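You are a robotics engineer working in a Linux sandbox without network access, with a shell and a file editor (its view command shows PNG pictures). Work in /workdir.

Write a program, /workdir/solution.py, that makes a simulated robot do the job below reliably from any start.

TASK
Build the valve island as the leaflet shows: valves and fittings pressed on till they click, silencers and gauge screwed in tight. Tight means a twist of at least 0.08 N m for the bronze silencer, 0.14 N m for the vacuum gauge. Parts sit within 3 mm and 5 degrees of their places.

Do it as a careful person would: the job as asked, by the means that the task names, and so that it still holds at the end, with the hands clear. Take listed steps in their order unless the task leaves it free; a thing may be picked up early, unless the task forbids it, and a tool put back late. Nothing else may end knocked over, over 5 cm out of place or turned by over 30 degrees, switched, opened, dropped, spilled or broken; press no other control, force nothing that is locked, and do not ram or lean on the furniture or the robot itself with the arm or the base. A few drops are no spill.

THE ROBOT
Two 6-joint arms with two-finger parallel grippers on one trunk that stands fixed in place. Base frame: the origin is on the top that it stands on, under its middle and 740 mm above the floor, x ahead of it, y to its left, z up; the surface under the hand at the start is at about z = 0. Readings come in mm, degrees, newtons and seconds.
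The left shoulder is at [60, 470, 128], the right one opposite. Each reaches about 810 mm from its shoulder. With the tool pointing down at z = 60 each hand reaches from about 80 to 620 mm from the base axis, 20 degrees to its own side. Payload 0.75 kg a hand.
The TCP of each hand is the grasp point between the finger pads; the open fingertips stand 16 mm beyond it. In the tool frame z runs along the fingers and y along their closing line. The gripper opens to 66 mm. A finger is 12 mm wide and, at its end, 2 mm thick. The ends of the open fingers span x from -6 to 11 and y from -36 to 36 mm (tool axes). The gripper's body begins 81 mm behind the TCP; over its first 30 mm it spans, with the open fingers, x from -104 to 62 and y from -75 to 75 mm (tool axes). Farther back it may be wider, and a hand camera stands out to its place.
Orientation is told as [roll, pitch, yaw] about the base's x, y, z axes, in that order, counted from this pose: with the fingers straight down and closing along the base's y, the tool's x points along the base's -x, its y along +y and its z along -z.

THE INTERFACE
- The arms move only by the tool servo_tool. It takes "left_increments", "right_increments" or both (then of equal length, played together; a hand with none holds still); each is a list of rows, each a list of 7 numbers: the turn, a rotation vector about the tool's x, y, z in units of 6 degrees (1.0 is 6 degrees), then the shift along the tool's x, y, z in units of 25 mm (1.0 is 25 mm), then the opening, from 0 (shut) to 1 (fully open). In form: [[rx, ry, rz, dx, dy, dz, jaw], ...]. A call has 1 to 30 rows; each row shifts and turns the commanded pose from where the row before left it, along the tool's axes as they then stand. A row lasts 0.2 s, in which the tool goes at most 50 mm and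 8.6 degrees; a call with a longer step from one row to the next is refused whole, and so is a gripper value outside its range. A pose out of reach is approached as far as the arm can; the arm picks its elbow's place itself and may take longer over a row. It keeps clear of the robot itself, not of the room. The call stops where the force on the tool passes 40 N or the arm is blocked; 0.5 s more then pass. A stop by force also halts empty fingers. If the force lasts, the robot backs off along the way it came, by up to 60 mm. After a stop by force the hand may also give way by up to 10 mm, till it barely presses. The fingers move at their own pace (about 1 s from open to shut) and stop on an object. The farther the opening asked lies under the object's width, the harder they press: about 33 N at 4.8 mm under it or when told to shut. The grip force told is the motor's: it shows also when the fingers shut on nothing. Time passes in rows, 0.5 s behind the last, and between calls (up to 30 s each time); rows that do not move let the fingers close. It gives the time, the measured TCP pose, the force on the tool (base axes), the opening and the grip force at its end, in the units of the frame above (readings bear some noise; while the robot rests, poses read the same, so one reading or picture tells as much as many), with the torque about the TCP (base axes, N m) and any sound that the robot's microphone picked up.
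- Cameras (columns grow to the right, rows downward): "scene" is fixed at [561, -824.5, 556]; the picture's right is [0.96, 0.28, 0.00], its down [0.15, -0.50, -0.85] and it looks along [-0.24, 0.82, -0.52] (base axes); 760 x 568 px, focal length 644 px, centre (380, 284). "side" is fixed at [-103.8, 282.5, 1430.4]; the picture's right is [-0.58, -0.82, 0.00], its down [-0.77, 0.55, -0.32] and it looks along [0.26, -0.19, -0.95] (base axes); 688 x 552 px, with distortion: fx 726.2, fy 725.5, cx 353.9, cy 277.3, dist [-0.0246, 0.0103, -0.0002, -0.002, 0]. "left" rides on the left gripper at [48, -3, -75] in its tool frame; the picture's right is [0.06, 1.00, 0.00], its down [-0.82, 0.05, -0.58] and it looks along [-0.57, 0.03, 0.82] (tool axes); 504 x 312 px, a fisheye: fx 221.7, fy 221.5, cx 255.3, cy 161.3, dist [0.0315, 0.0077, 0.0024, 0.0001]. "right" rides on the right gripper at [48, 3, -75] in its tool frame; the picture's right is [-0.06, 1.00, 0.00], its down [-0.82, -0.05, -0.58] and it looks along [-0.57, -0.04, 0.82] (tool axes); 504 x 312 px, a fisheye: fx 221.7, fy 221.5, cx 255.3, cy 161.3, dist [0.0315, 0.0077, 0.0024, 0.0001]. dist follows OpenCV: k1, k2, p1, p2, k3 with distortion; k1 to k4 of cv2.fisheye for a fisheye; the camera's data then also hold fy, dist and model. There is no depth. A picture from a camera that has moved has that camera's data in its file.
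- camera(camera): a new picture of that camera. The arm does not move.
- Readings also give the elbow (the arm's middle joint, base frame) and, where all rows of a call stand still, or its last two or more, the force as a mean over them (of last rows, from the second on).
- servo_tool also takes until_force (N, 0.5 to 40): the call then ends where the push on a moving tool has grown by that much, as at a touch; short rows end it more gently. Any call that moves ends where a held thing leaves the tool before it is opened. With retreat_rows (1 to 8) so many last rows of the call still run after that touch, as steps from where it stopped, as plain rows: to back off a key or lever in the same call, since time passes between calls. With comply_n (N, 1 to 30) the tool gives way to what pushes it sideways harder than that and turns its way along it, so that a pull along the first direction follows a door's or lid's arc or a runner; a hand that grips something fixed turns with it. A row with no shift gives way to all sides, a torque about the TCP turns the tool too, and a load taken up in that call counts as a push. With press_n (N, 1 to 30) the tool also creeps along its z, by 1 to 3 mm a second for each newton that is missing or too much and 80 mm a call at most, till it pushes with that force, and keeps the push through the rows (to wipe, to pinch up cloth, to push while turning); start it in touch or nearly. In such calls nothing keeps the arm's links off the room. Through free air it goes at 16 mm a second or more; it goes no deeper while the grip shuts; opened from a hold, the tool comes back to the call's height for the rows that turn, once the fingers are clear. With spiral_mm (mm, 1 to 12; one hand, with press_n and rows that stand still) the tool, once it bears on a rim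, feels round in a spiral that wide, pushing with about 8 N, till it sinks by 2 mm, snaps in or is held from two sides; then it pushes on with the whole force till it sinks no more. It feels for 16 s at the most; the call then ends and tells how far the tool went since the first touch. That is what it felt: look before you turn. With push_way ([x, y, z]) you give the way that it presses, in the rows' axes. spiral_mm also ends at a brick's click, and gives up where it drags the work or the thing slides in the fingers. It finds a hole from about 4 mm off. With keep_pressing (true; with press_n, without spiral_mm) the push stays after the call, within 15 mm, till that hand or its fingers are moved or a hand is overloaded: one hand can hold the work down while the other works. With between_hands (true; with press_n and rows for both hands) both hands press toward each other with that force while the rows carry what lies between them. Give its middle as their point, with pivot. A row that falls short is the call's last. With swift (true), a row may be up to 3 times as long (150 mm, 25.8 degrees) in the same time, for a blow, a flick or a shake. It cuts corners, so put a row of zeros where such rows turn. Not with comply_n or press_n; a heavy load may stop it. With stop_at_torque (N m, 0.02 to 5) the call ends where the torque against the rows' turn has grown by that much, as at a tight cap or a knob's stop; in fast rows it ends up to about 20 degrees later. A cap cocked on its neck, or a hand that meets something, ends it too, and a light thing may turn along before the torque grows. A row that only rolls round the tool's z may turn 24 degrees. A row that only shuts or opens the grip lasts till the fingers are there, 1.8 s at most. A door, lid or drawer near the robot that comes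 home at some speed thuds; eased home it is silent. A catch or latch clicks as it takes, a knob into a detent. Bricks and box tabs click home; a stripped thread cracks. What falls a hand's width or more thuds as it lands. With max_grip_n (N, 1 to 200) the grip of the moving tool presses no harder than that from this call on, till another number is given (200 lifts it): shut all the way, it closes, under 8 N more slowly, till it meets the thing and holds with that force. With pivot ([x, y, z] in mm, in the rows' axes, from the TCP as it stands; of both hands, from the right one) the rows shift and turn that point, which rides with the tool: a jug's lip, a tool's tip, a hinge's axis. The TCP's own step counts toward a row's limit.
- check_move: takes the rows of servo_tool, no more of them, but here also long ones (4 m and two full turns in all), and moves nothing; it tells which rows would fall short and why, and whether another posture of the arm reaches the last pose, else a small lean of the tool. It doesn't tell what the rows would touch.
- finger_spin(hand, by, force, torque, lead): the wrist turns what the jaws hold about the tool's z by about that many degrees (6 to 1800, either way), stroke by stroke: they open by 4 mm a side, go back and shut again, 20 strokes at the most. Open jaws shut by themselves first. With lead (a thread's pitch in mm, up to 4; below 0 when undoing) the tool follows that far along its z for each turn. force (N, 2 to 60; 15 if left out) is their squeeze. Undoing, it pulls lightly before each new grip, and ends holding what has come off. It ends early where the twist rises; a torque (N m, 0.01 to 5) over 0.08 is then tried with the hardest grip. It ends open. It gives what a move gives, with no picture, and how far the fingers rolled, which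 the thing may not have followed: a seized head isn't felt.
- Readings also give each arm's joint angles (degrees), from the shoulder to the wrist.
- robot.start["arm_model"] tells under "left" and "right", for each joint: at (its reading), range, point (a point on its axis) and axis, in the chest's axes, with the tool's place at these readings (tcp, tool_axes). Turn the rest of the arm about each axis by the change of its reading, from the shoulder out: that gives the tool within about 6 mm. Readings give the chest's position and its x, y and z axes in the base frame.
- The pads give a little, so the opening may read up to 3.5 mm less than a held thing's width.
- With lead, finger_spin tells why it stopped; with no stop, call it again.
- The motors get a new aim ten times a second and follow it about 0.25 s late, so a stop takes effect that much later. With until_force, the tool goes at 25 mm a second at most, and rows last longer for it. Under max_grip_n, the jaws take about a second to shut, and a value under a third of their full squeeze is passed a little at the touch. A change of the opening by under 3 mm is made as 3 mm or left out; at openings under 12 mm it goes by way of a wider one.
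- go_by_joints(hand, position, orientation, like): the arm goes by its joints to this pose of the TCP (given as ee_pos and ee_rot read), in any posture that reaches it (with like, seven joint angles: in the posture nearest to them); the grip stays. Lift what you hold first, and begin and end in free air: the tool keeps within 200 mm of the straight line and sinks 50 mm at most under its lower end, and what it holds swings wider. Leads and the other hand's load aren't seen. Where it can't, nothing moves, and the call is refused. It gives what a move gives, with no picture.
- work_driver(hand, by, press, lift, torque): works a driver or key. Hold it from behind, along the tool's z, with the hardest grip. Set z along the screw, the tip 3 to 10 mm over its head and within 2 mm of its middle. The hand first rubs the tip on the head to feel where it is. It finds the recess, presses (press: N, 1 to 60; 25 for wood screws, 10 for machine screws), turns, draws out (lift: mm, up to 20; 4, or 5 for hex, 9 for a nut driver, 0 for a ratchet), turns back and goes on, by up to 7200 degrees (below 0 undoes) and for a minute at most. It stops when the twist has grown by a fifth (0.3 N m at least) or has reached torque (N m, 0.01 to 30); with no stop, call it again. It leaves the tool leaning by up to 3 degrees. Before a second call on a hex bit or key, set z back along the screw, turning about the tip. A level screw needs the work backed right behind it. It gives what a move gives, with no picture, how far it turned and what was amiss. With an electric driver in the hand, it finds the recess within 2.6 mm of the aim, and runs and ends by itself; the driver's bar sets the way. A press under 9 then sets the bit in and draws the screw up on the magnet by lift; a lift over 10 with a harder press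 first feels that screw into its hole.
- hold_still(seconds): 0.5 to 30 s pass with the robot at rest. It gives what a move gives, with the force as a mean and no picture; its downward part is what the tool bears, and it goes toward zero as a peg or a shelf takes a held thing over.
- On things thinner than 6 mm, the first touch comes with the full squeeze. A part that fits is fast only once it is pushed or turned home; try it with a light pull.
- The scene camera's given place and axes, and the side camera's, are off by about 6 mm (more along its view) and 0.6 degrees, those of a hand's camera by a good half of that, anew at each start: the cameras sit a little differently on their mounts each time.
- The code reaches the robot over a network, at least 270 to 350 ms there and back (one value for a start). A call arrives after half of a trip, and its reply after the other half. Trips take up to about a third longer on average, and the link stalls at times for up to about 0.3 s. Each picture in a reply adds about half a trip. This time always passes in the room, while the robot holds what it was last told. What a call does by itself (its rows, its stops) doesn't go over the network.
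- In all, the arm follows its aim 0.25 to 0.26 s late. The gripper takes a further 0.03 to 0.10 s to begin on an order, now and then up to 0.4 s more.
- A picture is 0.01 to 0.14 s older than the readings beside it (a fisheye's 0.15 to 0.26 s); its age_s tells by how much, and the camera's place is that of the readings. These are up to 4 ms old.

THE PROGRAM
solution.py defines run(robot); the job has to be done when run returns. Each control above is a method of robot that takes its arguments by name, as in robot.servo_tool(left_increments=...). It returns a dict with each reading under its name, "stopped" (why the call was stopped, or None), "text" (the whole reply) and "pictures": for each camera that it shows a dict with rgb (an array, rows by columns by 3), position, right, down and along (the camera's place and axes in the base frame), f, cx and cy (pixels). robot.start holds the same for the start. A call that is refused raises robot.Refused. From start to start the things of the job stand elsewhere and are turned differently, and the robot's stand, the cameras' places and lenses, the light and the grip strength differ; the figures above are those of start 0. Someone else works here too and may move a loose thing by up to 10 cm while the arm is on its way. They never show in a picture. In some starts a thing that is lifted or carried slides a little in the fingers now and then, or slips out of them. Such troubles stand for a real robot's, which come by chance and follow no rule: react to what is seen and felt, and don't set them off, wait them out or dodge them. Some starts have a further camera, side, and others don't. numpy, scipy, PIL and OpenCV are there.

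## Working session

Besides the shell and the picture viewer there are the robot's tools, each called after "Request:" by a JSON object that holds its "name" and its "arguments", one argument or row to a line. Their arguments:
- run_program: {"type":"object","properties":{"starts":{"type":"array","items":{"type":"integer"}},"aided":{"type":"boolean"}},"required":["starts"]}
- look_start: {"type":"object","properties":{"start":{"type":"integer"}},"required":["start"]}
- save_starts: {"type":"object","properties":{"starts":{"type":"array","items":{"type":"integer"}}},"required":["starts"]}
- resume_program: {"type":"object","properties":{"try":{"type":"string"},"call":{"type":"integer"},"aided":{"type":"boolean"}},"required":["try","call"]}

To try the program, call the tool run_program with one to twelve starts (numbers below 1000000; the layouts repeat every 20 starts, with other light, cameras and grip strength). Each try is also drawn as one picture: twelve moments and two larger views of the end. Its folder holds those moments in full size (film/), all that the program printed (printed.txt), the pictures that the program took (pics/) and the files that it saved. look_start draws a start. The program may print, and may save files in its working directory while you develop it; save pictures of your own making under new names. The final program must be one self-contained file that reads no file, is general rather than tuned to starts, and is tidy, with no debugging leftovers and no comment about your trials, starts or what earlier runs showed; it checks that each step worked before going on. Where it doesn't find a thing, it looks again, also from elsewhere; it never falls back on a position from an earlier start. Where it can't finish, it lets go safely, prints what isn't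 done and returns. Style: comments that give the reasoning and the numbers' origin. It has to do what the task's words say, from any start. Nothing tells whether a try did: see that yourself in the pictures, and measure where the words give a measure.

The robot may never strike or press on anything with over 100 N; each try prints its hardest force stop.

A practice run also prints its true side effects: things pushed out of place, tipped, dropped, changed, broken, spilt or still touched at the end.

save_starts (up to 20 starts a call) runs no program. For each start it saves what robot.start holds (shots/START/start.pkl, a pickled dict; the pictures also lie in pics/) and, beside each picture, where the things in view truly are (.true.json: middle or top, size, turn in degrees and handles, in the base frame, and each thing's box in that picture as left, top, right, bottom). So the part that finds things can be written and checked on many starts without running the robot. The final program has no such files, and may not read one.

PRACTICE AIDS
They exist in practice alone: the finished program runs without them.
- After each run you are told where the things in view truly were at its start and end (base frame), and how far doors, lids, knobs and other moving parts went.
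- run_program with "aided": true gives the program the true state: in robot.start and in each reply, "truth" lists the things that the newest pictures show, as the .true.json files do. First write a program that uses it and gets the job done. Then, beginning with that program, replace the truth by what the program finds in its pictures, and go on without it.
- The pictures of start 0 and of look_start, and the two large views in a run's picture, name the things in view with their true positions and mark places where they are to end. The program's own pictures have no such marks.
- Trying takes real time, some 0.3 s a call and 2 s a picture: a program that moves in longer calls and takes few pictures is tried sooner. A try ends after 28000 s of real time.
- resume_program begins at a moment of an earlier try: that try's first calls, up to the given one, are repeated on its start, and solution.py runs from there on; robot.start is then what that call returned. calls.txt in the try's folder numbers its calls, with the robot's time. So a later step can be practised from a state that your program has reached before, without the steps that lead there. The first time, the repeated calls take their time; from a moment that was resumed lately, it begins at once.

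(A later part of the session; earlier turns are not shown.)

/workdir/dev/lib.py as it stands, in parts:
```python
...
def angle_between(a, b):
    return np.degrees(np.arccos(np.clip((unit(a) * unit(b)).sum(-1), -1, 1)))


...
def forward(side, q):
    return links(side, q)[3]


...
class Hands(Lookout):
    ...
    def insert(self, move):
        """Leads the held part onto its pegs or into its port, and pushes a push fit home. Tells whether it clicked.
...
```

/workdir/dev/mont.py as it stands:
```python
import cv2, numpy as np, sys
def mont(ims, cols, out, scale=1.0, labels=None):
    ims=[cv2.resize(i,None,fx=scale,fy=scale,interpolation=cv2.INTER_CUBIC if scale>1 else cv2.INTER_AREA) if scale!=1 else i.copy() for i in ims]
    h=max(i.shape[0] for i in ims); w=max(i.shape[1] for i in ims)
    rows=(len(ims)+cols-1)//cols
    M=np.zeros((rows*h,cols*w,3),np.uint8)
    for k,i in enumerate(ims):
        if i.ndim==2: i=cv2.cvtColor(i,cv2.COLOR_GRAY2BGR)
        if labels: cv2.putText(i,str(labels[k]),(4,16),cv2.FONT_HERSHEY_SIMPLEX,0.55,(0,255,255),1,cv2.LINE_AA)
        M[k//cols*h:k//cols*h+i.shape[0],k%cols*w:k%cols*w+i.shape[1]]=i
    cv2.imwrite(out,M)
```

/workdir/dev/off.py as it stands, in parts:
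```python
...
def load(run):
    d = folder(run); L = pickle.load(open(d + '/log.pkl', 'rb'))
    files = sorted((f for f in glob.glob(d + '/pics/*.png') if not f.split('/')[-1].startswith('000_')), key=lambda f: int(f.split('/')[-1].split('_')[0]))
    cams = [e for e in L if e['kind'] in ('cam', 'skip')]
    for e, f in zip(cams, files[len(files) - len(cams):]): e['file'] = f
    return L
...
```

```bash
cd /workdir && cat src/k_main.py; cat dev/dbg.py; cat dev/e21.py
```

```text
# ---------------------------------------------------------------- the job

THREAD = 1080       # degrees from where a thread catches to where its part is tight


class Job(Hands):
    def build(self):
        self.survey()
        self.focus = self.block[:3, 3]      # where the work is going on
        self.note_state()  #DBG
        self.assemble()

    def assemble(self):
        """Fills the seats in the leaflet's order. Each round does the next thing that the seat's state calls for."""
        for kind in KINDS:
            for number in range(len(kind.seats)):
                troubles = 0
                while not self.is_done(kind, number):
                    try:
                        part = self.on_seat(kind, number)
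                        if self.move:
                            raise Trouble("a %s is still in the hand" % self.move.part.kind.name)
                        if part is None:
                            self.bring(kind, number)
                        elif not part.checked:
                            self.inspect(part)
                        elif kind.twist:
                            self.screw(part)
                        else:
                            self.press_from_above(part)
                    except Trouble as trouble:
                        print("Trouble: %s." % trouble)
                        troubles += 1
                        if troubles > 10:
                            raise
                        self.recover()
                    self.note_state()  #DBG

    def on_seat(self, kind, number):
        return next((part for part in self.parts if part.kind is kind and part.seat == number), None)

    def is_done(self, kind, number):
        part = self.on_seat(kind, number)
        return part is not None and part.fast and part.checked

    def choose(self, kind, number):
        """The next move toward filling a seat, with the part that is easiest to bring there."""
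        def plan(part):
            return plan_move(self.arms, part, self.block @ kind.seats[number], self.room(without=part), self.spots(part))

        if any(map(self.missing, KINDS[:KINDS.index(kind) + 1])):
            self.review(self.block[:3, 3], 1000)
        loose = [part for part in self.parts if part.kind is kind and part.seat is None]
        moves = {part: plan(part) for part in loose}
        while moves:
            part = min(loose, key=lambda part: moves[part].cost if moves[part] else 1000 + len(part.views))
            if part.views:
                break
            self.focus = part.middle
            self.examine(part)
            moves[part] = plan(part)
            if moves[part]:
                break
        if not moves or not moves[part]:
            raise Trouble("no %s can be gripped" % kind.name)
        return moves[part]

    def bring(self, kind, number):
        """Makes one move: a part goes to the seat, or to a place on the bench from where it can be gripped better."""
        move = self.choose(kind, number)
        part, arm = move.part, move.arm
        a, b = part.pose @ inverse(move.held), move.goal @ inverse(move.held)  #DBG
        print("MOVE", kind.name, number, arm.side, "seat" if move.to_seat else "bench", "cost %.1f" % move.cost, move.width, move.gap, "leans", np.degrees(np.arccos(np.clip([-a[2, 2], -b[2, 2]], -1, 1))).round(), "t", arm.reply["clock"])  #DBG
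        self.focus = part.middle
        self.pick(move)
        self.focus = move.goal[:3, 3]
        if not move.to_seat or not move.aim([self.block @ kind.seats[number]], self.room(without=part)):
            self.set_down(move, [] if move.to_seat else [move.goal])
            return
        clicked = self.insert(move)
        self.let_go(move)
        part.seat, part.fast, part.turned = number, clicked or kind is SEALS, 0
        part.pose = self.block @ kind.seats[number] @ shift(z=0 if part.fast else 3)
        self.glance(part, arm)

    def measure_on_seat(self, part, views, measure):
        """A part's pose in the frame of its seat, as the same pictures show both, and the merit of that fit."""
        kind = part.kind
        seat = self.local_block(views, part.middle) @ kind.seats[part.seat]
        guess = seat @ inverse(self.block @ kind.seats[part.seat]) @ part.pose
        pose, merit = measure(guess)
        off = min((inverse(seat) @ pose @ twin for twin in kind.twins), key=lambda off: np.linalg.norm(to_vector(off)[3:]))
        print("    on seat", kind.name, len(views), round(merit, 2), to_vector(off))  #DBG
        return off, merit

    def glance(self, part, arm):
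        """Checks a part on its seat in one picture from where the hand is. Any doubt is left to inspect()."""
        kind, views, part.checked = part.kind, [arm.look()], False
        off, merit = self.measure_on_seat(part, views, lambda guess: refine(
            kind, guess, views, (1, 1, 3, 3, 3, 12), shift(*kind.middle), self.blockers(part.middle, part)))
        if merit > 0.7 and kind.apart(off, shift(z=off[2, 3])) < 3 and off[2, 3] < (2 if part.fast else kind.travel - 2.7):
            part.pose, part.checked = self.block @ kind.seats[part.seat] @ off, True

    def inspect(self, part):
        """Checks a part on its seat in pictures from two sides.

        It has to sit within 3 mm and 5 degrees. Its pegs or its port see to that once it is right down.
        """
        kind, self.focus = part.kind, part.middle
        views = self.look_closely(part.middle, 2)
        off, merit = self.measure_on_seat(part, views, lambda guess: self.measure(part, views, guess))
        if merit > 0.45:
            part.pose = self.block @ kind.seats[part.seat] @ off
        if merit < 0.45 or off[2, 3] > kind.travel - 1 or kind.apart(off, shift(z=off[2, 3])) > 7:
            part.seat, part.fast = None, False
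            raise Trouble("a %s is not on its seat" % kind.name)
        part.checked = True
        if part.fast and off[2, 3] > 2.5:
            part.fast = False
            raise Trouble("a %s is not right down" % kind.name)

    def press_from_above(self, part):
        """Presses a part home with the shut fingertips."""
        kind, room = part.kind, self.room(without=part)
        height = part.pose[2, 3] - kind.seats[part.seat][2, 3]
        tools = shift(*apply(part.pose, kind.crown)) @ AZIMUTHS @ FINGERS_DOWN @ shift(*-FINGERTIP)
        costs = np.array([rate(arm, tools, 0, room)[0] for arm in self.arms])
        if not np.isfinite(costs.min()):
            raise Trouble("a %s can't be reached from above" % kind.name)
        arm, tool = self.arms[costs.min(1).argmin()], tools[costs.min(0).argmin()]
        room = self.room()
        self.take_turn(arm, room)
        arm.set_gap(arm.gap, max_grip_n=200)
        room.travel(arm, arm.joints_for(raised(tool, hover_height(room, tool, 0)[0])), 0)
        arm.funnel(raised(tool, 3), -UP)
        arm.heard.clear()
        part.checked = False
        arm.nudge(-UP * (5 + height * (kind is SEALS)))
        if kind is not SEALS:
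            self.push(arm, tool, 34)
        arm.relax()
        self.withdraw(arm)
        # Push fits go home under 30 N at the most. So one that has not clicked now is fast if it is right down.
        part.fast, part.pose = True, self.block @ kind.seats[part.seat]

    def screw(self, part):
        """Screws a part in, stroke by stroke, with the tool straight down on its axis."""
        kind, room = part.kind, self.room(without=part)
        width, rolls = kind.widths[0], np.arange(-160, 161, 10)
        # The fingertips reach 12 mm below the part's top.
        place = shift(*(self.block @ kind.seats[part.seat])[:2, 3], apply(part.pose, kind.crown)[2] - 12)
        options = []
        for arm in self.arms:
            tool = place @ rot_z(heading(place[:3, 3] - shoulder_of(arm.side))) @ FINGERS_DOWN @ shift(z=-FINGERTIP[2])
            tools = np.array([tool @ rot_z(roll) for roll in rolls])
            free = room.allows(arm, arm.joints_for(tools)) & room.clear(tools, width + 8, Room.GRADES[2])
            options += [(rolls[last] - rolls[first], -distance(place[:3, 3], shoulder_of(arm.side)), arm, tools[first])
                        for first in range(len(rolls)) for last in range(first, len(rolls)) if free[first:last + 1].all()]
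        span, _, arm, tool = max(options, key=lambda option: option[:2], default=[0] * 4)
        if span < 60:
            raise Trouble("there is no room to turn a %s" % kind.name)
        room, self.focus, part.checked = self.room(), part.middle, False
        self.take_turn(arm, room)
        room.travel(arm, arm.joints_for(raised(tool, hover_height(room, tool, width + 8)[0] + 10)), width + 10)
        tool[:2, 3] = (self.local_block([arm.look()], place[:3, 3]) @ kind.seats[part.seat])[:2, 3]
        arm.funnel(raised(tool, 15), -UP, np.zeros(3))
        arm.nudge(tool[:3, 3] - arm.tool[:3, 3])
        print("SCREW", kind.name, arm.side, span, arm.tool[:3, 3] - tool[:3, 3], "t", arm.reply["clock"])  #DBG
        try:
            part.fast = self.run_down(arm, part, tool, span)
        finally:
            arm.relax()
            arm.set_gap(width + 10)
            self.withdraw(arm)
        if not part.fast:
            raise Trouble("a %s does not get tight" % kind.name)
        part.pose = self.block @ kind.seats[part.seat]
        self.glance(part, arm)

    def run_down(self, arm, part, tool, span):
        """Turns a part by strokes of up to span degrees from a tool pose. Tells whether it has got tight.

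        The threads have three turns of 1 mm. Fingers that slip on a tight part can drag the block about, so the
        long strokes end 40 degrees short of that, and the rest is felt for by small steps.
        """
        kind, wrist, idle, first = part.kind, arm.command[5], [], part.turned
        width = kind.widths[0]

        def shut(squeeze):
            arm.set_gap(0, rows=3, max_grip_n=squeeze)
            if abs(arm.gap - width + 1) > 3.5:
                raise Trouble("the fingers missed a %s" % kind.name)

        def turn_back():
            arm.relax()
            arm.set_gap(width + 10)
            idle.append(-arm.roll((wrist - arm.command[5]) * SIGN[arm.side]))       # the wrist's own friction
            miss = raised(tool, (min(first, THREAD) - min(part.turned, THREAD)) / 360)[:3, 3] - arm.tool[:3, 3]
            print("    back %.2f" % idle[-1], -miss)  #DBG
            if np.linalg.norm(miss * [1, 1, 0.5]) > 1.5:
                arm.nudge(0.8 * miss)
                arm.relax()

        while part.turned < first + THREAD + 360:
            stroke = min(span, THREAD - 40 - part.turned)
            if stroke > 0:
                shut(kind.clutch)       # a light grip slips before the thread can come to harm
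                twist = arm.roll(stroke)
                print("    stroke", stroke, arm.gap, round(twist, 2), arm.tool[:3, 3] - tool[:3, 3], arm.force, *arm.heard)  #DBG
                part.turned += stroke
                if stroke > span - 100:
                    turn_back()
                if part.turned < THREAD - 40 and twist - np.mean(idle or [0]) < 0.11:
                    continue
            shut(200)
            left = span - abs(arm.command[5] - wrist) if part.turned >= THREAD - 40 else 24
            if self.tighten(arm, part, np.mean(idle or [0]), left):
                return True
            turn_back()
        return False

    def tighten(self, arm, part, idle, degrees):
        """Turns on by small steps, for so many degrees at most, till the twist is safely over what counts as tight.

        A thread runs at 0.03 N m, and a twist reads true to 0.02. Even the hardest grip slips at 0.2 to 0.3 N m on a
        silencer and at 0.7 on the gauge, which their threads bear.
        """
        twists = [0] * 6
        for _ in range(int(degrees / 8)):
            twists.append(arm.roll(8) - idle)
            part.turned += 8
            print("      tighten %d %.2f" % (part.turned, twists[-1]), *arm.heard)  #DBG
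            # Where a weak grip slips early, the mean of many readings needs less of a margin.
            if min(twists[-2:]) > 2 * part.kind.twist or twists[-1] > 3 * part.kind.twist or np.mean(twists[-6:]) > 1.5 * part.kind.twist:
                return True
        return False

    def empty_hands(self):
        """Ends any push, and lays down a part that is still held."""
        move = self.move
        for arm in self.arms:
            arm.relax()
        if move and not self.holds(move):
            self.move, self.focus = None, apply(move.arm.tool, FINGERTIP)
            self.parts.remove(move.part)
        elif move:
            self.withdraw(move.arm, move.load, self.room(without=move.part))
            self.set_down(move)

    def recover(self):
        """Gets the hands free and empty, and looks at the place where the trouble was."""
        try:
            self.empty_hands()
            self.review(self.focus, 150)
        except Trouble as trouble:
            print("Trouble: %s." % trouble)

    def finish(self):
        """Takes both hands clear, and prints what is not done."""
        for step in (self.empty_hands, *(lambda arm=arm: self.park(arm, self.room()) for arm in self.arms)):
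            try:
                step()
            except Trouble as trouble:
                print("Trouble: %s." % trouble)
        undone = ["%s %d" % (kind.name, number + 1) for kind in KINDS for number in range(len(kind.seats))
                  if not self.is_done(kind, number)]
        print("Not done: %s." % ", ".join(undone) if undone else "The valve island is built.")


def run(robot):
    job = Job(robot)
    try:
        job.build()
    except Trouble as trouble:
        print("Giving up: %s." % trouble)
    job.finish()


# ---- development only
import pickle, time, base64, zlib
np.set_printoptions(suppress=True, linewidth=170, precision=2)
LOG = []; ARMS = []; CALLS = [0]; RESUME = None; CAP = [3000]; STATES = None; ONLY = None
def note(kind, **k): LOG.append(dict(kind=kind, call=CALLS[0], **k))
def save(): pickle.dump(LOG, open('log.pkl', 'wb'))
def where():
    import sys
    f = sys._getframe(2); names = []
    while f and len(names) < 4: names.append(f.f_code.co_name); f = f.f_back
    return names
def look(self):
    o = self.robot.camera(camera=self.side); pic = o['pictures'][self.side]; CALLS[0] += 1
    m = getattr(JOB[0], 'move', None) if JOB else None
    note('cam', h=self.side, pic={k: v for k, v in pic.items() if k != 'rgb'}, q=self.q.copy(), gap=self.gap, offset=self.offset.copy(), mount=self.mount.copy(), told=self.told_mount,
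         truth=o.get('truth'), tag=where(), clock=self.reply['clock'], grey=getattr(self, 'grey', None), held=m and (m.part.kind.name, m.held.copy(), m.goal.copy()),
         parts=[(p.kind.name, p.pose.copy(), p.seat) for p in JOB[0].parts], block=JOB[0].block, furniture=dict(JOB[0].furniture))
    return View(pic, self)
Arm.look = look
_call = Arm.call
def call(self, control, **arguments):
    if self.reply['clock'] > CAP[0]: raise SystemError('time cap')
    r = _call(self, control, **arguments); CALLS[0] += 1
    if r.get('heard'): print('      heard', r['heard'], 'in', where()[1:4], r['clock'])
    note('call', h=self.side, control=control, args=arguments, reply={k: v for k, v in r.items() if k not in ('pictures', 'truth')}, command=self.command.copy(), q=self.q.copy(), offset=self.offset.copy(), tag=where())
    return r
Arm.call = call
ARM_KEYS = ('offset', 'mount', 'finger_mount', 'told_mount', 'grey', 'command', 'way', 'jaw', 'failures')
def note_state(self):
    import copy
    if self.move is None:
        note('state', state=copy.deepcopy(dict(job={k: getattr(self, k) for k in ('furniture', 'block', 'leaflet', 'walls', 'unseen')}, arms=[{k: getattr(a, k) for k in ARM_KEYS} for a in self.arms],
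             parts=[(p.kind.name, p.pose, p.seat, p.fast, p.checked) for p in self.parts])))
        print('  [call %d pic %d]' % (CALLS[0], sum(e['kind'] == 'cam' for e in LOG)))
Job.note_state = note_state
def restore(job, state):
    job.__dict__.update(state['job']); K = {k.name: k for k in KINDS}
    for a, s in zip(job.arms, state['arms']): a.__dict__.update(s)
    for name, pose, seat, fast, checked in state['parts']:
        p = Part(K[name], pose); p.seat, p.fast, p.checked = seat, fast, checked; job.parts.append(p)
JOB = []
_init = Job.__init__
def init(self, robot):
    JOB[:] = [self]
    pics = robot.start.setdefault('pictures', {})
    for h in ('left', 'right'):
        if h not in pics: pics[h] = robot.camera(camera=h)['pictures'][h]; note('skip'); CALLS[0] += 1
    _init(self, robot); ARMS[:] = self.arms
    note('start', start={k: v for k, v in robot.start.items() if k != 'pictures'}, pics={h: {k: v for k, v in p.items() if k != 'rgb'} for h, p in pics.items()})
Job.__init__ = init
_build = Job.build
def build(self):
    if STATES:
        key = np.r_[self.robot.start['left_ee_pos'], self.robot.start['right_ee_pos']]
        states = pickle.loads(zlib.decompress(base64.b64decode(STATES)))
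        n = min(states, key=lambda n: np.abs(states[n]['key'] - key).max()); print('cached', n, np.abs(states[n]['key'] - key).max())
        restore(self, states[n]); self.focus = self.block[:3, 3]
        for a in self.arms: a.resync()
        if ONLY: self.is_done = lambda kind, number, old=self.is_done: (KINDS.index(kind), number) not in ONLY or old(kind, number)
        return self.assemble()
    if RESUME is None: return _build(self)
    restore(self, pickle.loads(zlib.decompress(base64.b64decode(RESUME)))); self.focus = self.block[:3, 3]; self.assemble()
Job.build = build
run2 = run
def run(robot):
    try: run2(robot)
    except Exception:
        import traceback; print(traceback.format_exc()[-900:])
    finally: save(); print('cpu', time.process_time(), 'clock', max(a.reply['clock'] for a in ARMS)); print(' ' * 3000)
def truth_of(view_arm, name, near):
    t = [t for t in (LOG and [e for e in LOG if e['kind'] == 'cam'][-1]['truth'] or []) if t['name'] == name]
    t = min(t, key=lambda t: np.linalg.norm(np.subtract(t['centre'], near)), default=None)
    return t if t and np.linalg.norm(np.subtract(t['centre'], near)) < 20 else None
CAP[0]=3200
_glance=Job.glance
def glance(self, part, arm):
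    _glance(self, part, arm)
    t=truth_of(arm, part.kind.name, part.middle)
    if t: print('    TRUE', t['centre'], 'tilt', t.get('tilt',0))
    if t and part.kind is VALVES and part.fast and t.get('tilt',0)>=2:
        self.inspect(part); self.press_from_above(part); self.inspect(part)
        t=truth_of(arm, part.kind.name, part.middle)
        if t: print('    TRUE AFTER PRESS', t['centre'], 'tilt', t.get('tilt',0))
Job.glance=glance
```

```bash
cd /workdir && grep -E "SCREW|stroke|tighten|back |STOP" runs/021_start43/printed.txt | tail -60; for s in 43 44 45 46 48 49 51; do echo == $s; grep -E "Trouble|STOP|Giving|Not done|built|Error|no click|cpu" runs/021_start$s/printed.txt | cut -c1-200; done
```

```text
SCREW bronze silencer left 320 [-0.14  0.67  0.61] t 1826.0
    stroke 320 18.4 0.04 [-1.42  0.85 -2.55] [-2.4  0.   2.7] snap
    back 0.01 [-1.66  0.75 -1.12]
    stroke 320 18.4 0.03 [ 0.41 -0.36  0.27] [ 1.5 -0.5 -0.1] snap
    back 0.01 [ 0.61 -1.33  2.72]
    stroke 320 18.4 0.01 [ 1.01 -0.5  -0.96] [ 1.6 -0.9 -0.2] snap
    back 0.01 [ 1.16 -0.9   2.18]
    stroke 80 18.4 0.05 [-2.86 -1.55 -1.24] [-6.6  3.8 -0.4] snap
      tighten 1048 0.04 snap
      tighten 1056 0.09 snap
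      tighten 1064 0.03 snap
      tighten 1072 0.08 snap
      tighten 1080 0.12 snap
      tighten 1088 0.15 snap
      tighten 1096 0.16 snap
      tighten 1104 0.23 snap
SCREW bronze silencer left 320 [-0.53  0.91 -0.88] t 2076.9
    stroke 320 18.7 -0.01 [-1.13  0.66 -3.49] [-0.9 -0.1  1.9]
    back -0.03 [-0.58  0.42 -2.16]
    stroke 320 18.7 0.02 [-0.87  0.21 -3.58] [ 1.1 -2.5  0. ]
    back 0.00 [ 0.06 -0.53 -1.56]
    stroke 320 18.4 0.02 [ 0.08 -0.24 -3.68] [ 1.7 -3.1 -0.9]
    back -0.00 [ 0.36 -0.92 -0.69]
    stroke 80 18.4 0.05 [-2.04 -0.55 -3.4 ] [-5.5  5.   4. ]
      tighten 1048 0.00
      tighten 1056 0.05
      tighten 1064 0.09
      tighten 1072 0.09
      tighten 1080 0.15
      tighten 1088 0.17
      tighten 1096 0.26
SCREW vacuum gauge right 320 [ 0.76 -0.4   1.3 ] t 2224.9
    stroke 320 40.8 0.03 [-0.05 -0.31 -2.09] [ 1.1 -0.4  2.9]
    back -0.00 [ 0.75  0.38 -0.51]
    stroke 320 41.1 0.02 [ 0.08  0.22 -1.46] [-0.4 -0.1  0.6]
    back -0.02 [0.51 0.67 1.27]
    stroke 320 41.1 0.04 [ 0.38  0.84 -0.59] [1.2 0.9 0.1]
    back -0.00 [0.41 0.88 2.5 ]
    stroke 80 41.1 0.03 [ 0.87 -0.83 -1.92] [-2.6 -2.4  0.3]
      tighten 1048 0.03
      tighten 1056 0.03
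      tighten 1064 0.09
      tighten 1072 0.18
      tighten 1080 0.24
      tighten 1088 0.39
      tighten 1096 0.47
== 43
    no click [-1.92  0.26  3.14 -0.93  9.74 -0.93]
    no click [-0.78 -0.23  2.24  0.8  -0.19 -2.56]
The valve island is built.
cpu 296.697197239 clock 2294.1
== 44
   STOP ['clock: 781.7', 'head pan, tilt: [-7.8, 49.9]', 'stops so far: 1, the hardest at 45 N', 'stopped in row 3 (left hand): the force on the tool passed its limit at 45 N (the readings are from af
Trouble: a solenoid valve can't be reached from above.
Trouble: a solenoid valve can't be reached from above.
The valve island is built.
cpu 291.926649799 clock 2373.4
== 45
   STOP ['clock: 732.4', 'stops so far: 1, the hardest at 40 N', 'stopped in row 3 (left hand): the force on the tool passed its limit at 40 N (the readings are from after the stop); the commanded pos
Trouble: a solenoid valve can't be reached from above.
The valve island is built.
cpu 331.558380004 clock 2506.2
== 46
Trouble: a solenoid valve can't be reached from above.
Trouble: a solenoid valve is not where it was.
   STOP ['clock: 1515.0', 'stopped in row 13 (left hand): the held thing left the tool; the commanded pose is now the measured one'] [ 0.1 -0.7 -0.6]
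Trouble: the arm was stopped on its way.
The valve island is built.
cpu 318.522544401 clock 2574.2
== 48
Trouble: the manifold block is not where it was.
   STOP ['clock: 857.5', 'stops so far: 1', 'stopped in row 5 (right hand): the arm was blocked; the commanded pose is now the measured one'] [-3.2 -4.4 -2.5]
Trouble: the arm was stopped on its way.
Trouble: a solenoid valve is still in the hand.
Trouble: a solenoid valve can't be reached from above.
    no click [-0.27 -0.06  1.78  1.57  0.3   1.69]
   STOP ['clock: 1961.3', 'stops so far: 1', 'stopped in row 9 (right hand): the held thing left the tool; the commanded pose is now the measured one'] [0.1 0.  0.4]
Trouble: the arm was stopped on its way.
The valve island is built.
cpu 351.724127274 clock 2660.7
== 49
The valve island is built.
cpu 307.894597118 clock 2475.7
== 51
Trouble: a valve seal is not where it was.
The valve island is built.
cpu 299.294104219 clock 2399.8
```

```bash
cd /workdir && ls runs/021_start40 runs/021_start43 | head -40; free -m; nproc; cat /sys/fs/cgroup/memory.max /sys/fs/cgroup/memory.peak /sys/fs/cgroup/memory.events 2>/dev/null; ps aux --sort=-rss | head -8; df -h /workdir /tmp
```

```text
runs/021_start40:
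pics
printed.txt
solution.py

runs/021_start43:
calls.txt
film
film.png
log.pkl
pics
printed.txt
solution.py
               total        used        free      shared  buff/cache   available
Mem:            3984         360        3517          13         339        3624
Swap:              0           0           0
2
USER       PID %CPU %MEM    VSZ   RSS TTY      STAT START   TIME COMMAND
root         1  0.7  0.3  67832 14632 ?        S<Ll 04:25   3:58 /process_api --firecracker-init --addr 0.0.0.0:2024 --max-ws-buffer-size 32768 --block-local-connections --log-vsock-port 5002 --control-vsock-port 5001 --listen-vsock-port 2024 --tcp-readiness-only --auth-required
agent    13170  0.0  0.1   7112  4176 ?        R    12:53   0:00 ps aux --sort=-rss
agent      447  0.0  0.0   6388  3892 ?        Ss   04:25   0:01 bash /dev/fd/3
agent    13162  0.0  0.0   6388  3628 ?        S    12:53   0:00 bash /dev/fd/3
agent    13171  0.0  0.0   7696  3256 ?        S    12:53   0:00 head -8
agent    13163  0.0  0.0   6128  3204 ?        S    12:53   0:00 bash /dev/fd/3
Filesystem      Size  Used Avail Use% Mounted on
/dev/vda        252G  4.3G   77G   6% /
/dev/vda        252G  4.3G   77G   6% /
```

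```bash
cd /workdir && grep -n "manifold block is not" -B32 -A14 runs/021_start48/printed.txt | cut -c1-170; python3 tmp/check.py 021 2>&1 | tail -30
```

```text
150-    on seat solenoid valve 2 0.89 [ 0.12  0.38 -0.11 -0.02 -0.11  0.02]
151-    TRUE AFTER PRESS [413.0, 112.0, 66.0] tilt 0
152-  [call 366 pic 107]
153-    examine solenoid valve 0.93 [ 250.4  -305.77   21.26] 2.3
154-      near right tray 0.7 [-0.58  0.47  1.69]
155-MOVE solenoid valve 1 right seat cost 17.8 56.0 66.0 leans [31. 60.] t 783.5
156-    hover 1.24 1.9
157-      funnel [-0.99  0.07 -0.15] [ 0.22 -0.29 -0.12]
158-    lower [ 0.08 -0.43 13.1 ] [-0.1  0.6  1.8] snap
159-    lower [ 0.66 -0.23  9.23] [0.2 0.9 1.2] snap
160-    lower [ 0.05 -0.63  5.17] [0.5 0.7 1.8] snap
161-    lower [ 0.73 -0.08  0.45] [0.4 0.8 1.4] snap
162-    shut 55.3 56.0 [ 0.53 -0.26  0.01]
163-    in hand 1.17 [-0.65  0.25  0.97] tilt 0.6 55.3
164-    in hand 1.13 [-0.2   0.27  0.18] tilt 1.5 55.3
165-      block wide 0.46 0.43 [-0.6   2.07  0.77  0.11  0.04  0.56]
166-    block 0.46 [-0.59  0.27  1.12  0.12  0.11  0.03]
167-      funnel [-0.03 -0.03  0.7 ] [-0.26  0.19 -0.33]
168-    lower [ 0.    0.17 10.32] [0.1 0.7 0.9]
169-    lower [0.32 0.69 9.41] [-1.2 -0.5  2.9]
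170-    lower [0.37 0.9  9.04] [-3.9 -5.5  7.1]
171-    push 10 [-0.08 -0.38  6.7 ] [2.7 4.6 5.8] set()
172-    push 15 [-0.32 -0.64  5.41] [ 4.9  7.3 14. ] set()
173-    push 19 [-0.24 -0.87  5.11] [ 3.6  4.9 14.3] set()
174-    push 22 [-0.24 -1.03  4.72] [ 6.3  7.5 16.9] set()
175-    push 25 [-0.22 -2.11  3.66] [ 3.4  4.1 20.5] set()
176-    push 28 [-0.3  -2.32  3.03] [ 3.   4.9 22.9] set()
177-    push 31 [-0.28 -2.83  1.88] [ 6.5  5.9 26. ] set()
178-    push 34 [-0.27 -3.08  1.48] [ 8.6  8.8 29.8] set()
179-    in hand 0.62 [-1.02 -0.07 -1.46] tilt 11.3 55.3
180-      block wide 0.33 0.33 [-1.33  3.67  0.86 -0.05 -0.02  2.37]
181-    block 0.33 [-0.18 -0.09  0.86  0.05  0.11  0.06]
182:Trouble: the manifold block is not where it was.
183-   STOP ['clock: 857.5', 'stops so far: 1', 'stopped in row 5 (right hand): the arm was blocked; the commanded pose is now the measured one'] [-3.2 -4.4 -2.5]
184-Trouble: the arm was stopped on its way.
185-Trouble: a solenoid valve is still in the hand.
186-    in hand 1.05 [-0.37  0.15  1.3 ] tilt 4.3 55.8
187-    lower [ 2.26  2.07 11.57] [ 0.1 -0.1  0.3]
188-    lower [1.87 1.24 7.89] [1. 0. 1.]
189-    lower [0.96 0.92 3.65] [ 0.5 -0.3  1.2]
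190-    lower [1.05 2.13 3.05] [-0.5 -0.1  3.5]
191-    set -0.26049441502951964 [-0.5 -0.1  3.5]
192-    follow block 0.82 [ 0.69 -0.26 -0.05 -0.   -0.13 -0.04]
193-  [call 444 pic 124]
194-    examine solenoid valve 1.09 [240.65 -23.53  11.23] 4.7
195-MOVE solenoid valve 1 right seat cost 11.7 56.0 66.0 leans [40. 50.] t 890.5
196-    hover 1.19 1.9
021_start43 15 
021_start44 15 v1(xy 2.2 dz 1 tilt 5 yaw 0) v2(xy 2.0 dz 1 tilt 3 yaw 0)
021_start45 15 v1(xy 1.0 dz 1 tilt 1 yaw 0)
021_start46 15 v0(xy 1.7 dz 1 tilt 3 yaw 1)
021_start48 15 v3(xy 1.9 dz 1 tilt 3 yaw 0)
021_start49 15 
021_start51 15 
```

```bash
cd /workdir && cat dev/off.py; cat tmp/t5.py | head -60; grep -n "\.image\|\.free\|\.inside\b\|\.layers\|materials(" src/*.py
```

```text
# offline helpers: rebuild Views from logs
import sys; sys.path.insert(0,'/workdir/dev')
import pickle, numpy as np, cv2, time, glob, json
from lib import *
from mont import mont
np.set_printoptions(suppress=True, linewidth=170, precision=2)
class FakeArm:
    def __init__(s, side, told, offset=None, mount=None):
        s.side, s.told_mount = side, told
        s.offset = np.zeros(6) if offset is None else offset
        s.mount = s.finger_mount = told if mount is None else mount
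    @property
    def tool(s): return forward(s.side, s.q + s.offset)
def folder(run): return (glob.glob(f'/workdir/runs/{run}') + glob.glob(f'/workdir/runs/{run}*'))[0]
def load(run):
    d = folder(run); L = pickle.load(open(d + '/log.pkl', 'rb'))
    files = sorted((f for f in glob.glob(d + '/pics/*.png') if not f.split('/')[-1].startswith('000_')), key=lambda f: int(f.split('/')[-1].split('_')[0]))
    cams = [e for e in L if e['kind'] in ('cam', 'skip')]
    for e, f in zip(cams, files[len(files) - len(cams):]): e['file'] = f
    return L
def view_of(e, arm=None):
    a = arm or FakeArm(e['h'], e['told'], e['offset'], e['mount'])
    a.q, a.gap = e['q'], e['gap']
    pic = e['pic'] if 'rgb' in e['pic'] else dict(e['pic'], rgb=cv2.imread(e['file'])[:, :, ::-1].copy())
    v = View(pic, a); v.entry = e
    return v
def bright(rgb, gamma=0.7):
    return (np.clip(rgb[:, :, ::-1] / 255.0 * 1.1, 0, 1) ** gamma * 255).astype(np.uint8)
def draw(v, items, scale=3, box=None, gamma=0.7, dots=True):
    im = cv2.resize(bright(v.rgb, gamma), None, fx=scale, fy=scale, interpolation=cv2.INTER_CUBIC)
    allp = []
    for k, (shape, pose) in enumerate(items):
        _, px, _ = v.outline(shape, pose)
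        allp.append(px)
        if dots:
            for p in px: cv2.circle(im, tuple(np.int32(((p + 0.5) * scale - 0.5) * 16)), 12, [(0, 255, 0), (0, 0, 255), (255, 0, 255)][k % 3], -1, cv2.LINE_AA, 4)
    if box:
        c = v.project(items[0][1][:3, 3]) if not len(allp[0]) else (allp[0].min(0) + allp[0].max(0)) / 2
        im = cv2.getRectSubPix(im, (int(box * scale),) * 2, tuple(float(round(x)) for x in c * scale))
    return im
def session(run):
    """Views of a start-up run with the final calibration."""
    L = load(run); cal = [e for e in L if e['kind'] == 'cal'][0]; arms = {}; V = []
    n = L.index(cal)
    for i, e in enumerate(L):
        if e['kind'] == 'cam':
            h = e['h']
            if h not in arms: arms[h] = FakeArm(h, e['told'], *cal['arms'][h][:2])
            v = view_of(e, arms[h]); v.stage = 'cal' if i < n else 'survey'; V.append(v)
    for h, a in arms.items(): a.grey = tray_grey([v for v in V if v.arm is a])
    truth = {}
    for v in V:
        for t in v.entry['truth'] or []:
            if not any(t['name'] == n and np.linalg.norm(np.subtract(t['centre'], c)) < 12 for n, c in truth): truth[t['name'], tuple(t['centre'])] = t
    return V, cal['block'], arms, list(truth.values())
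def calls_of(run, late=True):
    """Calls with 'cmd' = the command after the call (run 017 logged the one before)."""
    C = [e for e in load(run) if e['kind'] == 'call']
    for h in ('left', 'right'):
        D = [e for e in C if e['h'] == h]
        for e, n in zip(D, D[1:] + [D[-1]]): e['cmd'] = n['command'] if late else e['command']
    return C
import sys; sys.path.insert(0,'dev'); sys.path.insert(0,'tmp')
from off import *
import io, contextlib
F=pickle.load(open('tmp/furn.pkl','rb'))
N={'L':'left tray','R':'right tray','tote':'tote','hose':'hose tray'}
def fake(run):
    V,block,arms,truth=session(run); L=load(run); cal=[e for e in L if e['kind']=='cal'][0]
    leaf=cal.get('leaflet',slabs((0,block[0,3]+130,840,block[1,3]-215,block[1,3]+215),(270,block[0,3]+280,840,block[1,3]-215,block[1,3]+215)))
    j=Job.__new__(Job); j.block=block; j.parts=[]; j.arms=[arms['left'],arms['right']]
    j.tall=ROBOT[1:]+[leaf]+bodies_of(BLOCK,block)[:2]; b=ROBOT+[leaf,*j.find_walls(V)]
    for k,p in F[run].items():
        sh,ex,_=FURNITURE[N[k]]; p=shift(*p[:2,3])@rot_z(heading(p[:3,0])); b+=bodies_of(sh,p)+[apply(p,e.corners) for e in ex]
        if k=='tote': j.tall+=bodies_of(sh,p)
        if k=='hose': j.tall+=[apply(p,e.corners) for e in ex]
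    j.ground=Room(0,b).heights
    return j,V,truth
if __name__=='__main__':
  out={}
  for run in sys.argv[2:] or F:
    if sys.argv[1] in '01' and list(F).index(run)%2!=int(sys.argv[1]): continue
    j,V,truth=fake(run); y0=j.block[1,3]; t0=time.time(); buf=io.StringIO()
    with contextlib.redirect_stdout(buf):
        for kind in KINDS: j.spot_parts(kind,V,grid((130,698),(y0-540,y0+538),4))
    m=[t for t in truth if t['name']=='manifold block'][0]; B=shift(*m['centre'][:2])@rot_z(m['yaw']); C=j.block@inverse(B)
    errs=[]; bad=[]
    for t in truth:
        if t['name'] not in [k.name for k in KINDS]: continue
        c=apply(C,t['centre']); ps=[p for p in j.parts if p.kind.name==t['name']]
        e=min([np.linalg.norm(p.middle-c) for p in ps]+[999]); errs.append(e)
        if e>9: bad.append((t['name'],t['centre'],round(e)))
    print(run,len(j.parts),len(errs),'max err %.1f'%max(errs),bad,'seeds',buf.getvalue().count('seed'),'t',round(time.time()-t0),flush=True)
    if bad or len(sys.argv)>2: print(buf.getvalue())
    out[run]=[(p.kind.name,p.pose) for p in j.parts]
  pickle.dump(out,open('tmp/parts%s.pkl'%sys.argv[1],'wb'))
src/c_model.py:85:            for other, covered in zip(self.solids, self.inside(points + 0.1 * normals, 0.0) | self.inside(points, 0.02)
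src/d_view.py:21:        self.image = cv2.GaussianBlur(self.rgb.astype(np.float32), (0, 0), 0.7)
src/d_view.py:27:        self.camera, self.layers = self.tool @ self.arm.mount, None
src/d_view.py:30:        self.inside = np.hypot(columns - self.centre[0], rows - self.centre[1]) < 246
src/d_view.py:31:        self.inside[[0, 1, -2, -1]] = False
src/d_view.py:36:        self.free = (self.inside & (cv2.dilate(fingers, np.ones((5, 5))) == 0)).astype(np.float32)
src/d_view.py:70:        return sample(self.free, pixels) > 0.99
src/d_view.py:95:        colours = sum(sample(self.image, line + k * across) for k in (-1, 0, 1)) / 3
src/d_view.py:104:            patch = np.array([sample(self.image, beyond + i * normals[speckled, None] + j * across[speckled])
src/d_view.py:167:    slope_x, slope_y = (cv2.Sobel(view.image, -1, *order) / 8 for order in ((1, 0), (0, 1)))
src/d_view.py:168:    level = np.sqrt(view.image.mean(2) + 20) / 10
src/d_view.py:170:                                      * view.free, (0, 0), 2.2) for a in np.arange(8) * np.pi / 8])
src/d_view.py:215:        return sum(np.minimum(sample(view.image, pixels + 2 * normals) - sample(view.image, pixels - 2 * normals), 40).sum()
src/f_find.py:22:    logs = np.log(view.image + 6)
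src/f_find.py:31:    values = np.vstack([tones(view)[::3, ::3][view.free[::3, ::3] > 0] for view in views])
src/f_find.py:41:def materials(view):
src/f_find.py:43:    if view.layers is None:
src/f_find.py:49:        burnt = np.clip((view.image.max(2) - 236) / 12, 0, 1) * (view.image.min(2) > 205)
src/f_find.py:55:        view.layers = np.array([(2 * cv2.GaussianBlur(chances[name], (0, 0), 0.8) - 1) * view.free for name in LAYERS],
src/f_find.py:57:    return view.layers
src/f_find.py:69:        evidence = materials(view)
src/f_find.py:86:            free = view.free.copy()
src/f_find.py:91:            colour = free * sum(np.float32(materials(view)[LAYERS.index(name)]) + 1 for name in names) / 2
src/i_look.py:20:        return self.kind.shape.inside(apply(inverse(self.pose) @ pose, kind.skin), 1.5).any(0).mean() > 0.3
src/j_job.py:17:        return self.room(without=part).free_spots([(240, 0)])
```

```bash
cd /workdir && cat > tmp/q1.py <<'E'
import sys; sys.path.insert(0,'dev')
from off import *
L=load('021_start48')
for e in L:
    if e['kind']=='call' and 838<e['reply']['clock']<875:
        h=e['h']; r=e['reply']; T=forward(h,e['q']+e['offset'])
        print(r['clock'],h,e['tag'][:3],len(e['args'].get(h+'_increments',[])),T[:3,3],T[:3,2],e['q'].round(0),r[h+'_contact_force'],r['stopped'])
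E
python3 tmp/q1.py
```

```text
838.7 right ['play', 'bear', 'push'] 3 [408.87  58.54  73.99] [ 0.09  0.88 -0.47] [  47.   38.   85.   86.   32. -108.] [3.6, 4.9, 14.3] None
840.3 right ['play', 'bear', 'push'] 3 [408.87  58.38  73.6 ] [ 0.09  0.88 -0.47] [  47.   38.   85.   87.   32. -108.] [6.3, 7.5, 16.9] None
842.0 right ['play', 'bear', 'push'] 3 [408.9   57.3   72.54] [ 0.09  0.88 -0.47] [  47.   38.   86.   86.   32. -108.] [3.4, 4.1, 20.5] None
843.6 right ['play', 'bear', 'push'] 3 [408.82  57.09  71.91] [ 0.09  0.88 -0.47] [  47.   38.   86.   86.   32. -108.] [3.0, 4.9, 22.9] None
845.2 right ['play', 'bear', 'push'] 3 [408.83  56.58  70.76] [ 0.09  0.88 -0.47] [  47.   38.   86.   87.   32. -109.] [6.5, 5.9, 26.0] None
846.9 right ['play', 'bear', 'push'] 3 [408.85  56.33  70.36] [ 0.09  0.88 -0.47] [  47.   38.   86.   87.   32. -109.] [8.6, 8.8, 29.8] None
848.3 right ['play', 'relax', 'insert'] 2 [408.64  56.74  70.29] [ 0.09  0.88 -0.47] [  47.   38.   86.   87.   32. -109.] [2.0, 1.7, 0.5] None
851.1 left ['play', 'relax', 'empty_hands'] 1 [277.29 441.8  230.7 ] [ 0.01  0.   -1.  ] [  6. -27. 115.   3.  92.   9.] [-1.5, 0.6, -0.3] None
852.3 right ['play', 'relax', 'empty_hands'] 1 [408.6   56.64  70.28] [ 0.09  0.88 -0.47] [  47.   38.   86.   87.   32. -109.] [1.8, 3.5, -1.2] None
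854.8 right ['play', 'follow', 'glide'] 7 [408.35  57.17  70.57] [ 0.08  0.87 -0.49] [  48.   38.   85.   82.   31. -104.] [11.9, 18.1, -13.6] None
857.5 right ['play', 'follow', 'swing'] 29 [409.78  53.06  75.49] [ 0.06  0.82 -0.56] [ 47.  37.  82.  68.  33. -87.] [-3.2, -4.4, -2.5] stopped in row 5 (right hand): the arm was blocked; the commanded pose is now the measured one
858.8 left ['play', 'relax', 'empty_hands'] 1 [278.14 441.76 231.59] [ 0.01 -0.   -1.  ] [  6. -27. 115.   3.  92.   8.] [0.4, -0.8, 1.2] None
860.1 right ['play', 'relax', 'empty_hands'] 1 [409.82  53.58  76.02] [ 0.06  0.83 -0.56] [ 47.  37.  82.  69.  33. -87.] [-1.9, -4.8, -1.7] None
862.6 right ['play', 'follow', 'glide'] 7 [411.47  57.01 109.31] [ 0.07  0.83 -0.55] [ 48.  35.  80.  64.  34. -81.] [-0.5, 0.0, -3.3] None
870.0 right ['play', 'follow', 'swing'] 28 [240.91 -24.91  48.94] [ 0.02  0.65 -0.76] [ 61.  16. 117.  57.  20. 100.] [1.0, 0.4, -0.2] None
874.6 right ['play', 'follow', 'glide'] 5 [241.68 -25.39  37.08] [-0.01  0.7  -0.71] [ 60.  18. 119.  79.  21.  76.] [-0.5, 0.2, -0.5] None
```

```bash
cd /workdir && cat > tmp/q2.py <<'E'
import sys; sys.path.insert(0,'dev')
from off import *
L=load('021_start48')
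d=[]
for e in L:
    if e['kind']=='cam':
        T=forward(e['h'],e['q'])@e['told']
        d.append(np.r_[T[:3,3]-e['pic']['position'], angle_between(T[:3,2],np.array(e['pic']['along']))])
d=np.array(d); print(d.mean(0),d.std(0),np.percentile(np.linalg.norm(d[:,:3],axis=1),[50,90,99]))
print(L[0]['start'].keys())
E
python3 tmp/q2.py; cat tmp/ed.py; grep -n "TRUE" runs/021_start4[3-9]/printed.txt runs/021_start51/printed.txt | grep -v "tilt 0" | cut -c1-120
```

```text
[-0.11 -0.   -0.06  0.12] [0.65 0.71 0.44 0.07] [0.8  1.72 2.33]
dict_keys(['stopped', 'text', 'clock', 'left_ee_pos', 'left_ee_rot', 'left_contact_force', 'left_torque', 'left_finger_gap', 'left_grip_force', 'left_joint angles', 'left_elbow', 'right_ee_pos', 'right_ee_rot', 'right_contact_force', 'right_torque', 'right_finger_gap', 'right_grip_force', 'right_joint angles', 'right_elbow', 'chest position', 'chest axes', 'truth', 'arm_model'])
def sub(p, pairs):
    s=open(p).read()
    for a,b in pairs:
        assert s.count(a)==1, (p, a[:60], s.count(a))
        s=s.replace(a,b)
    open(p,'w').write(s)
def cut(p, start, end, new):
    s=open(p).read(); i=s.index(start); j=s.index(end,i) if end else len(s)
    open(p,'w').write(s[:i]+new+s[j:])
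runs/021_start43/printed.txt:169:    TRUE [378.0, 59.0, 67.0] tilt 4
runs/021_start43/printed.txt:212:    TRUE [382.0, 16.0, 66.0] tilt 1
runs/021_start43/printed.txt:290:    TRUE [392.0, -71.0, 66.0] tilt 1
runs/021_start44/printed.txt:146:    TRUE [422.0, 53.0, 67.0] tilt 5
runs/021_start44/printed.txt:194:    TRUE [422.0, 9.0, 67.0] tilt 6
runs/021_start44/printed.txt:246:    TRUE [421.0, -35.0, 67.0] tilt 4
runs/021_start44/printed.txt:298:    TRUE [421.0, -78.0, 66.0] tilt 1
runs/021_start45/printed.txt:145:    TRUE [409.0, 53.0, 67.0] tilt 4
runs/021_start45/printed.txt:207:    TRUE [408.0, 9.0, 67.0] tilt 2
runs/021_start45/printed.txt:262:    TRUE [408.0, -34.0, 66.0] tilt 1
runs/021_start45/printed.txt:312:    TRUE [408.0, -78.0, 66.0] tilt 1
runs/021_start46/printed.txt:147:    TRUE [420.0, 49.0, 67.0] tilt 3
runs/021_start46/printed.txt:182:    TRUE [419.0, 6.0, 66.0] tilt 1
runs/021_start46/printed.txt:223:    TRUE [419.0, -38.0, 66.0] tilt 1
runs/021_start48/printed.txt:138:    TRUE [413.0, 111.0, 67.0] tilt 3
runs/021_start48/printed.txt:223:    TRUE [409.0, 67.0, 67.0] tilt 1
runs/021_start48/printed.txt:320:    TRUE [402.0, -22.0, 67.0] tilt 4
runs/021_start49/printed.txt:168:    TRUE [384.0, 167.0, 66.0] tilt 1
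runs/021_start49/printed.txt:196:    TRUE [385.0, 121.0, 67.0] tilt 3
runs/021_start49/printed.txt:241:    TRUE [386.0, 78.0, 66.0] tilt 1
runs/021_start51/printed.txt:171:    TRUE [416.0, 64.0, 66.0] tilt 1
runs/021_start51/printed.txt:201:    TRUE [420.0, 20.0, 66.0] tilt 1
```

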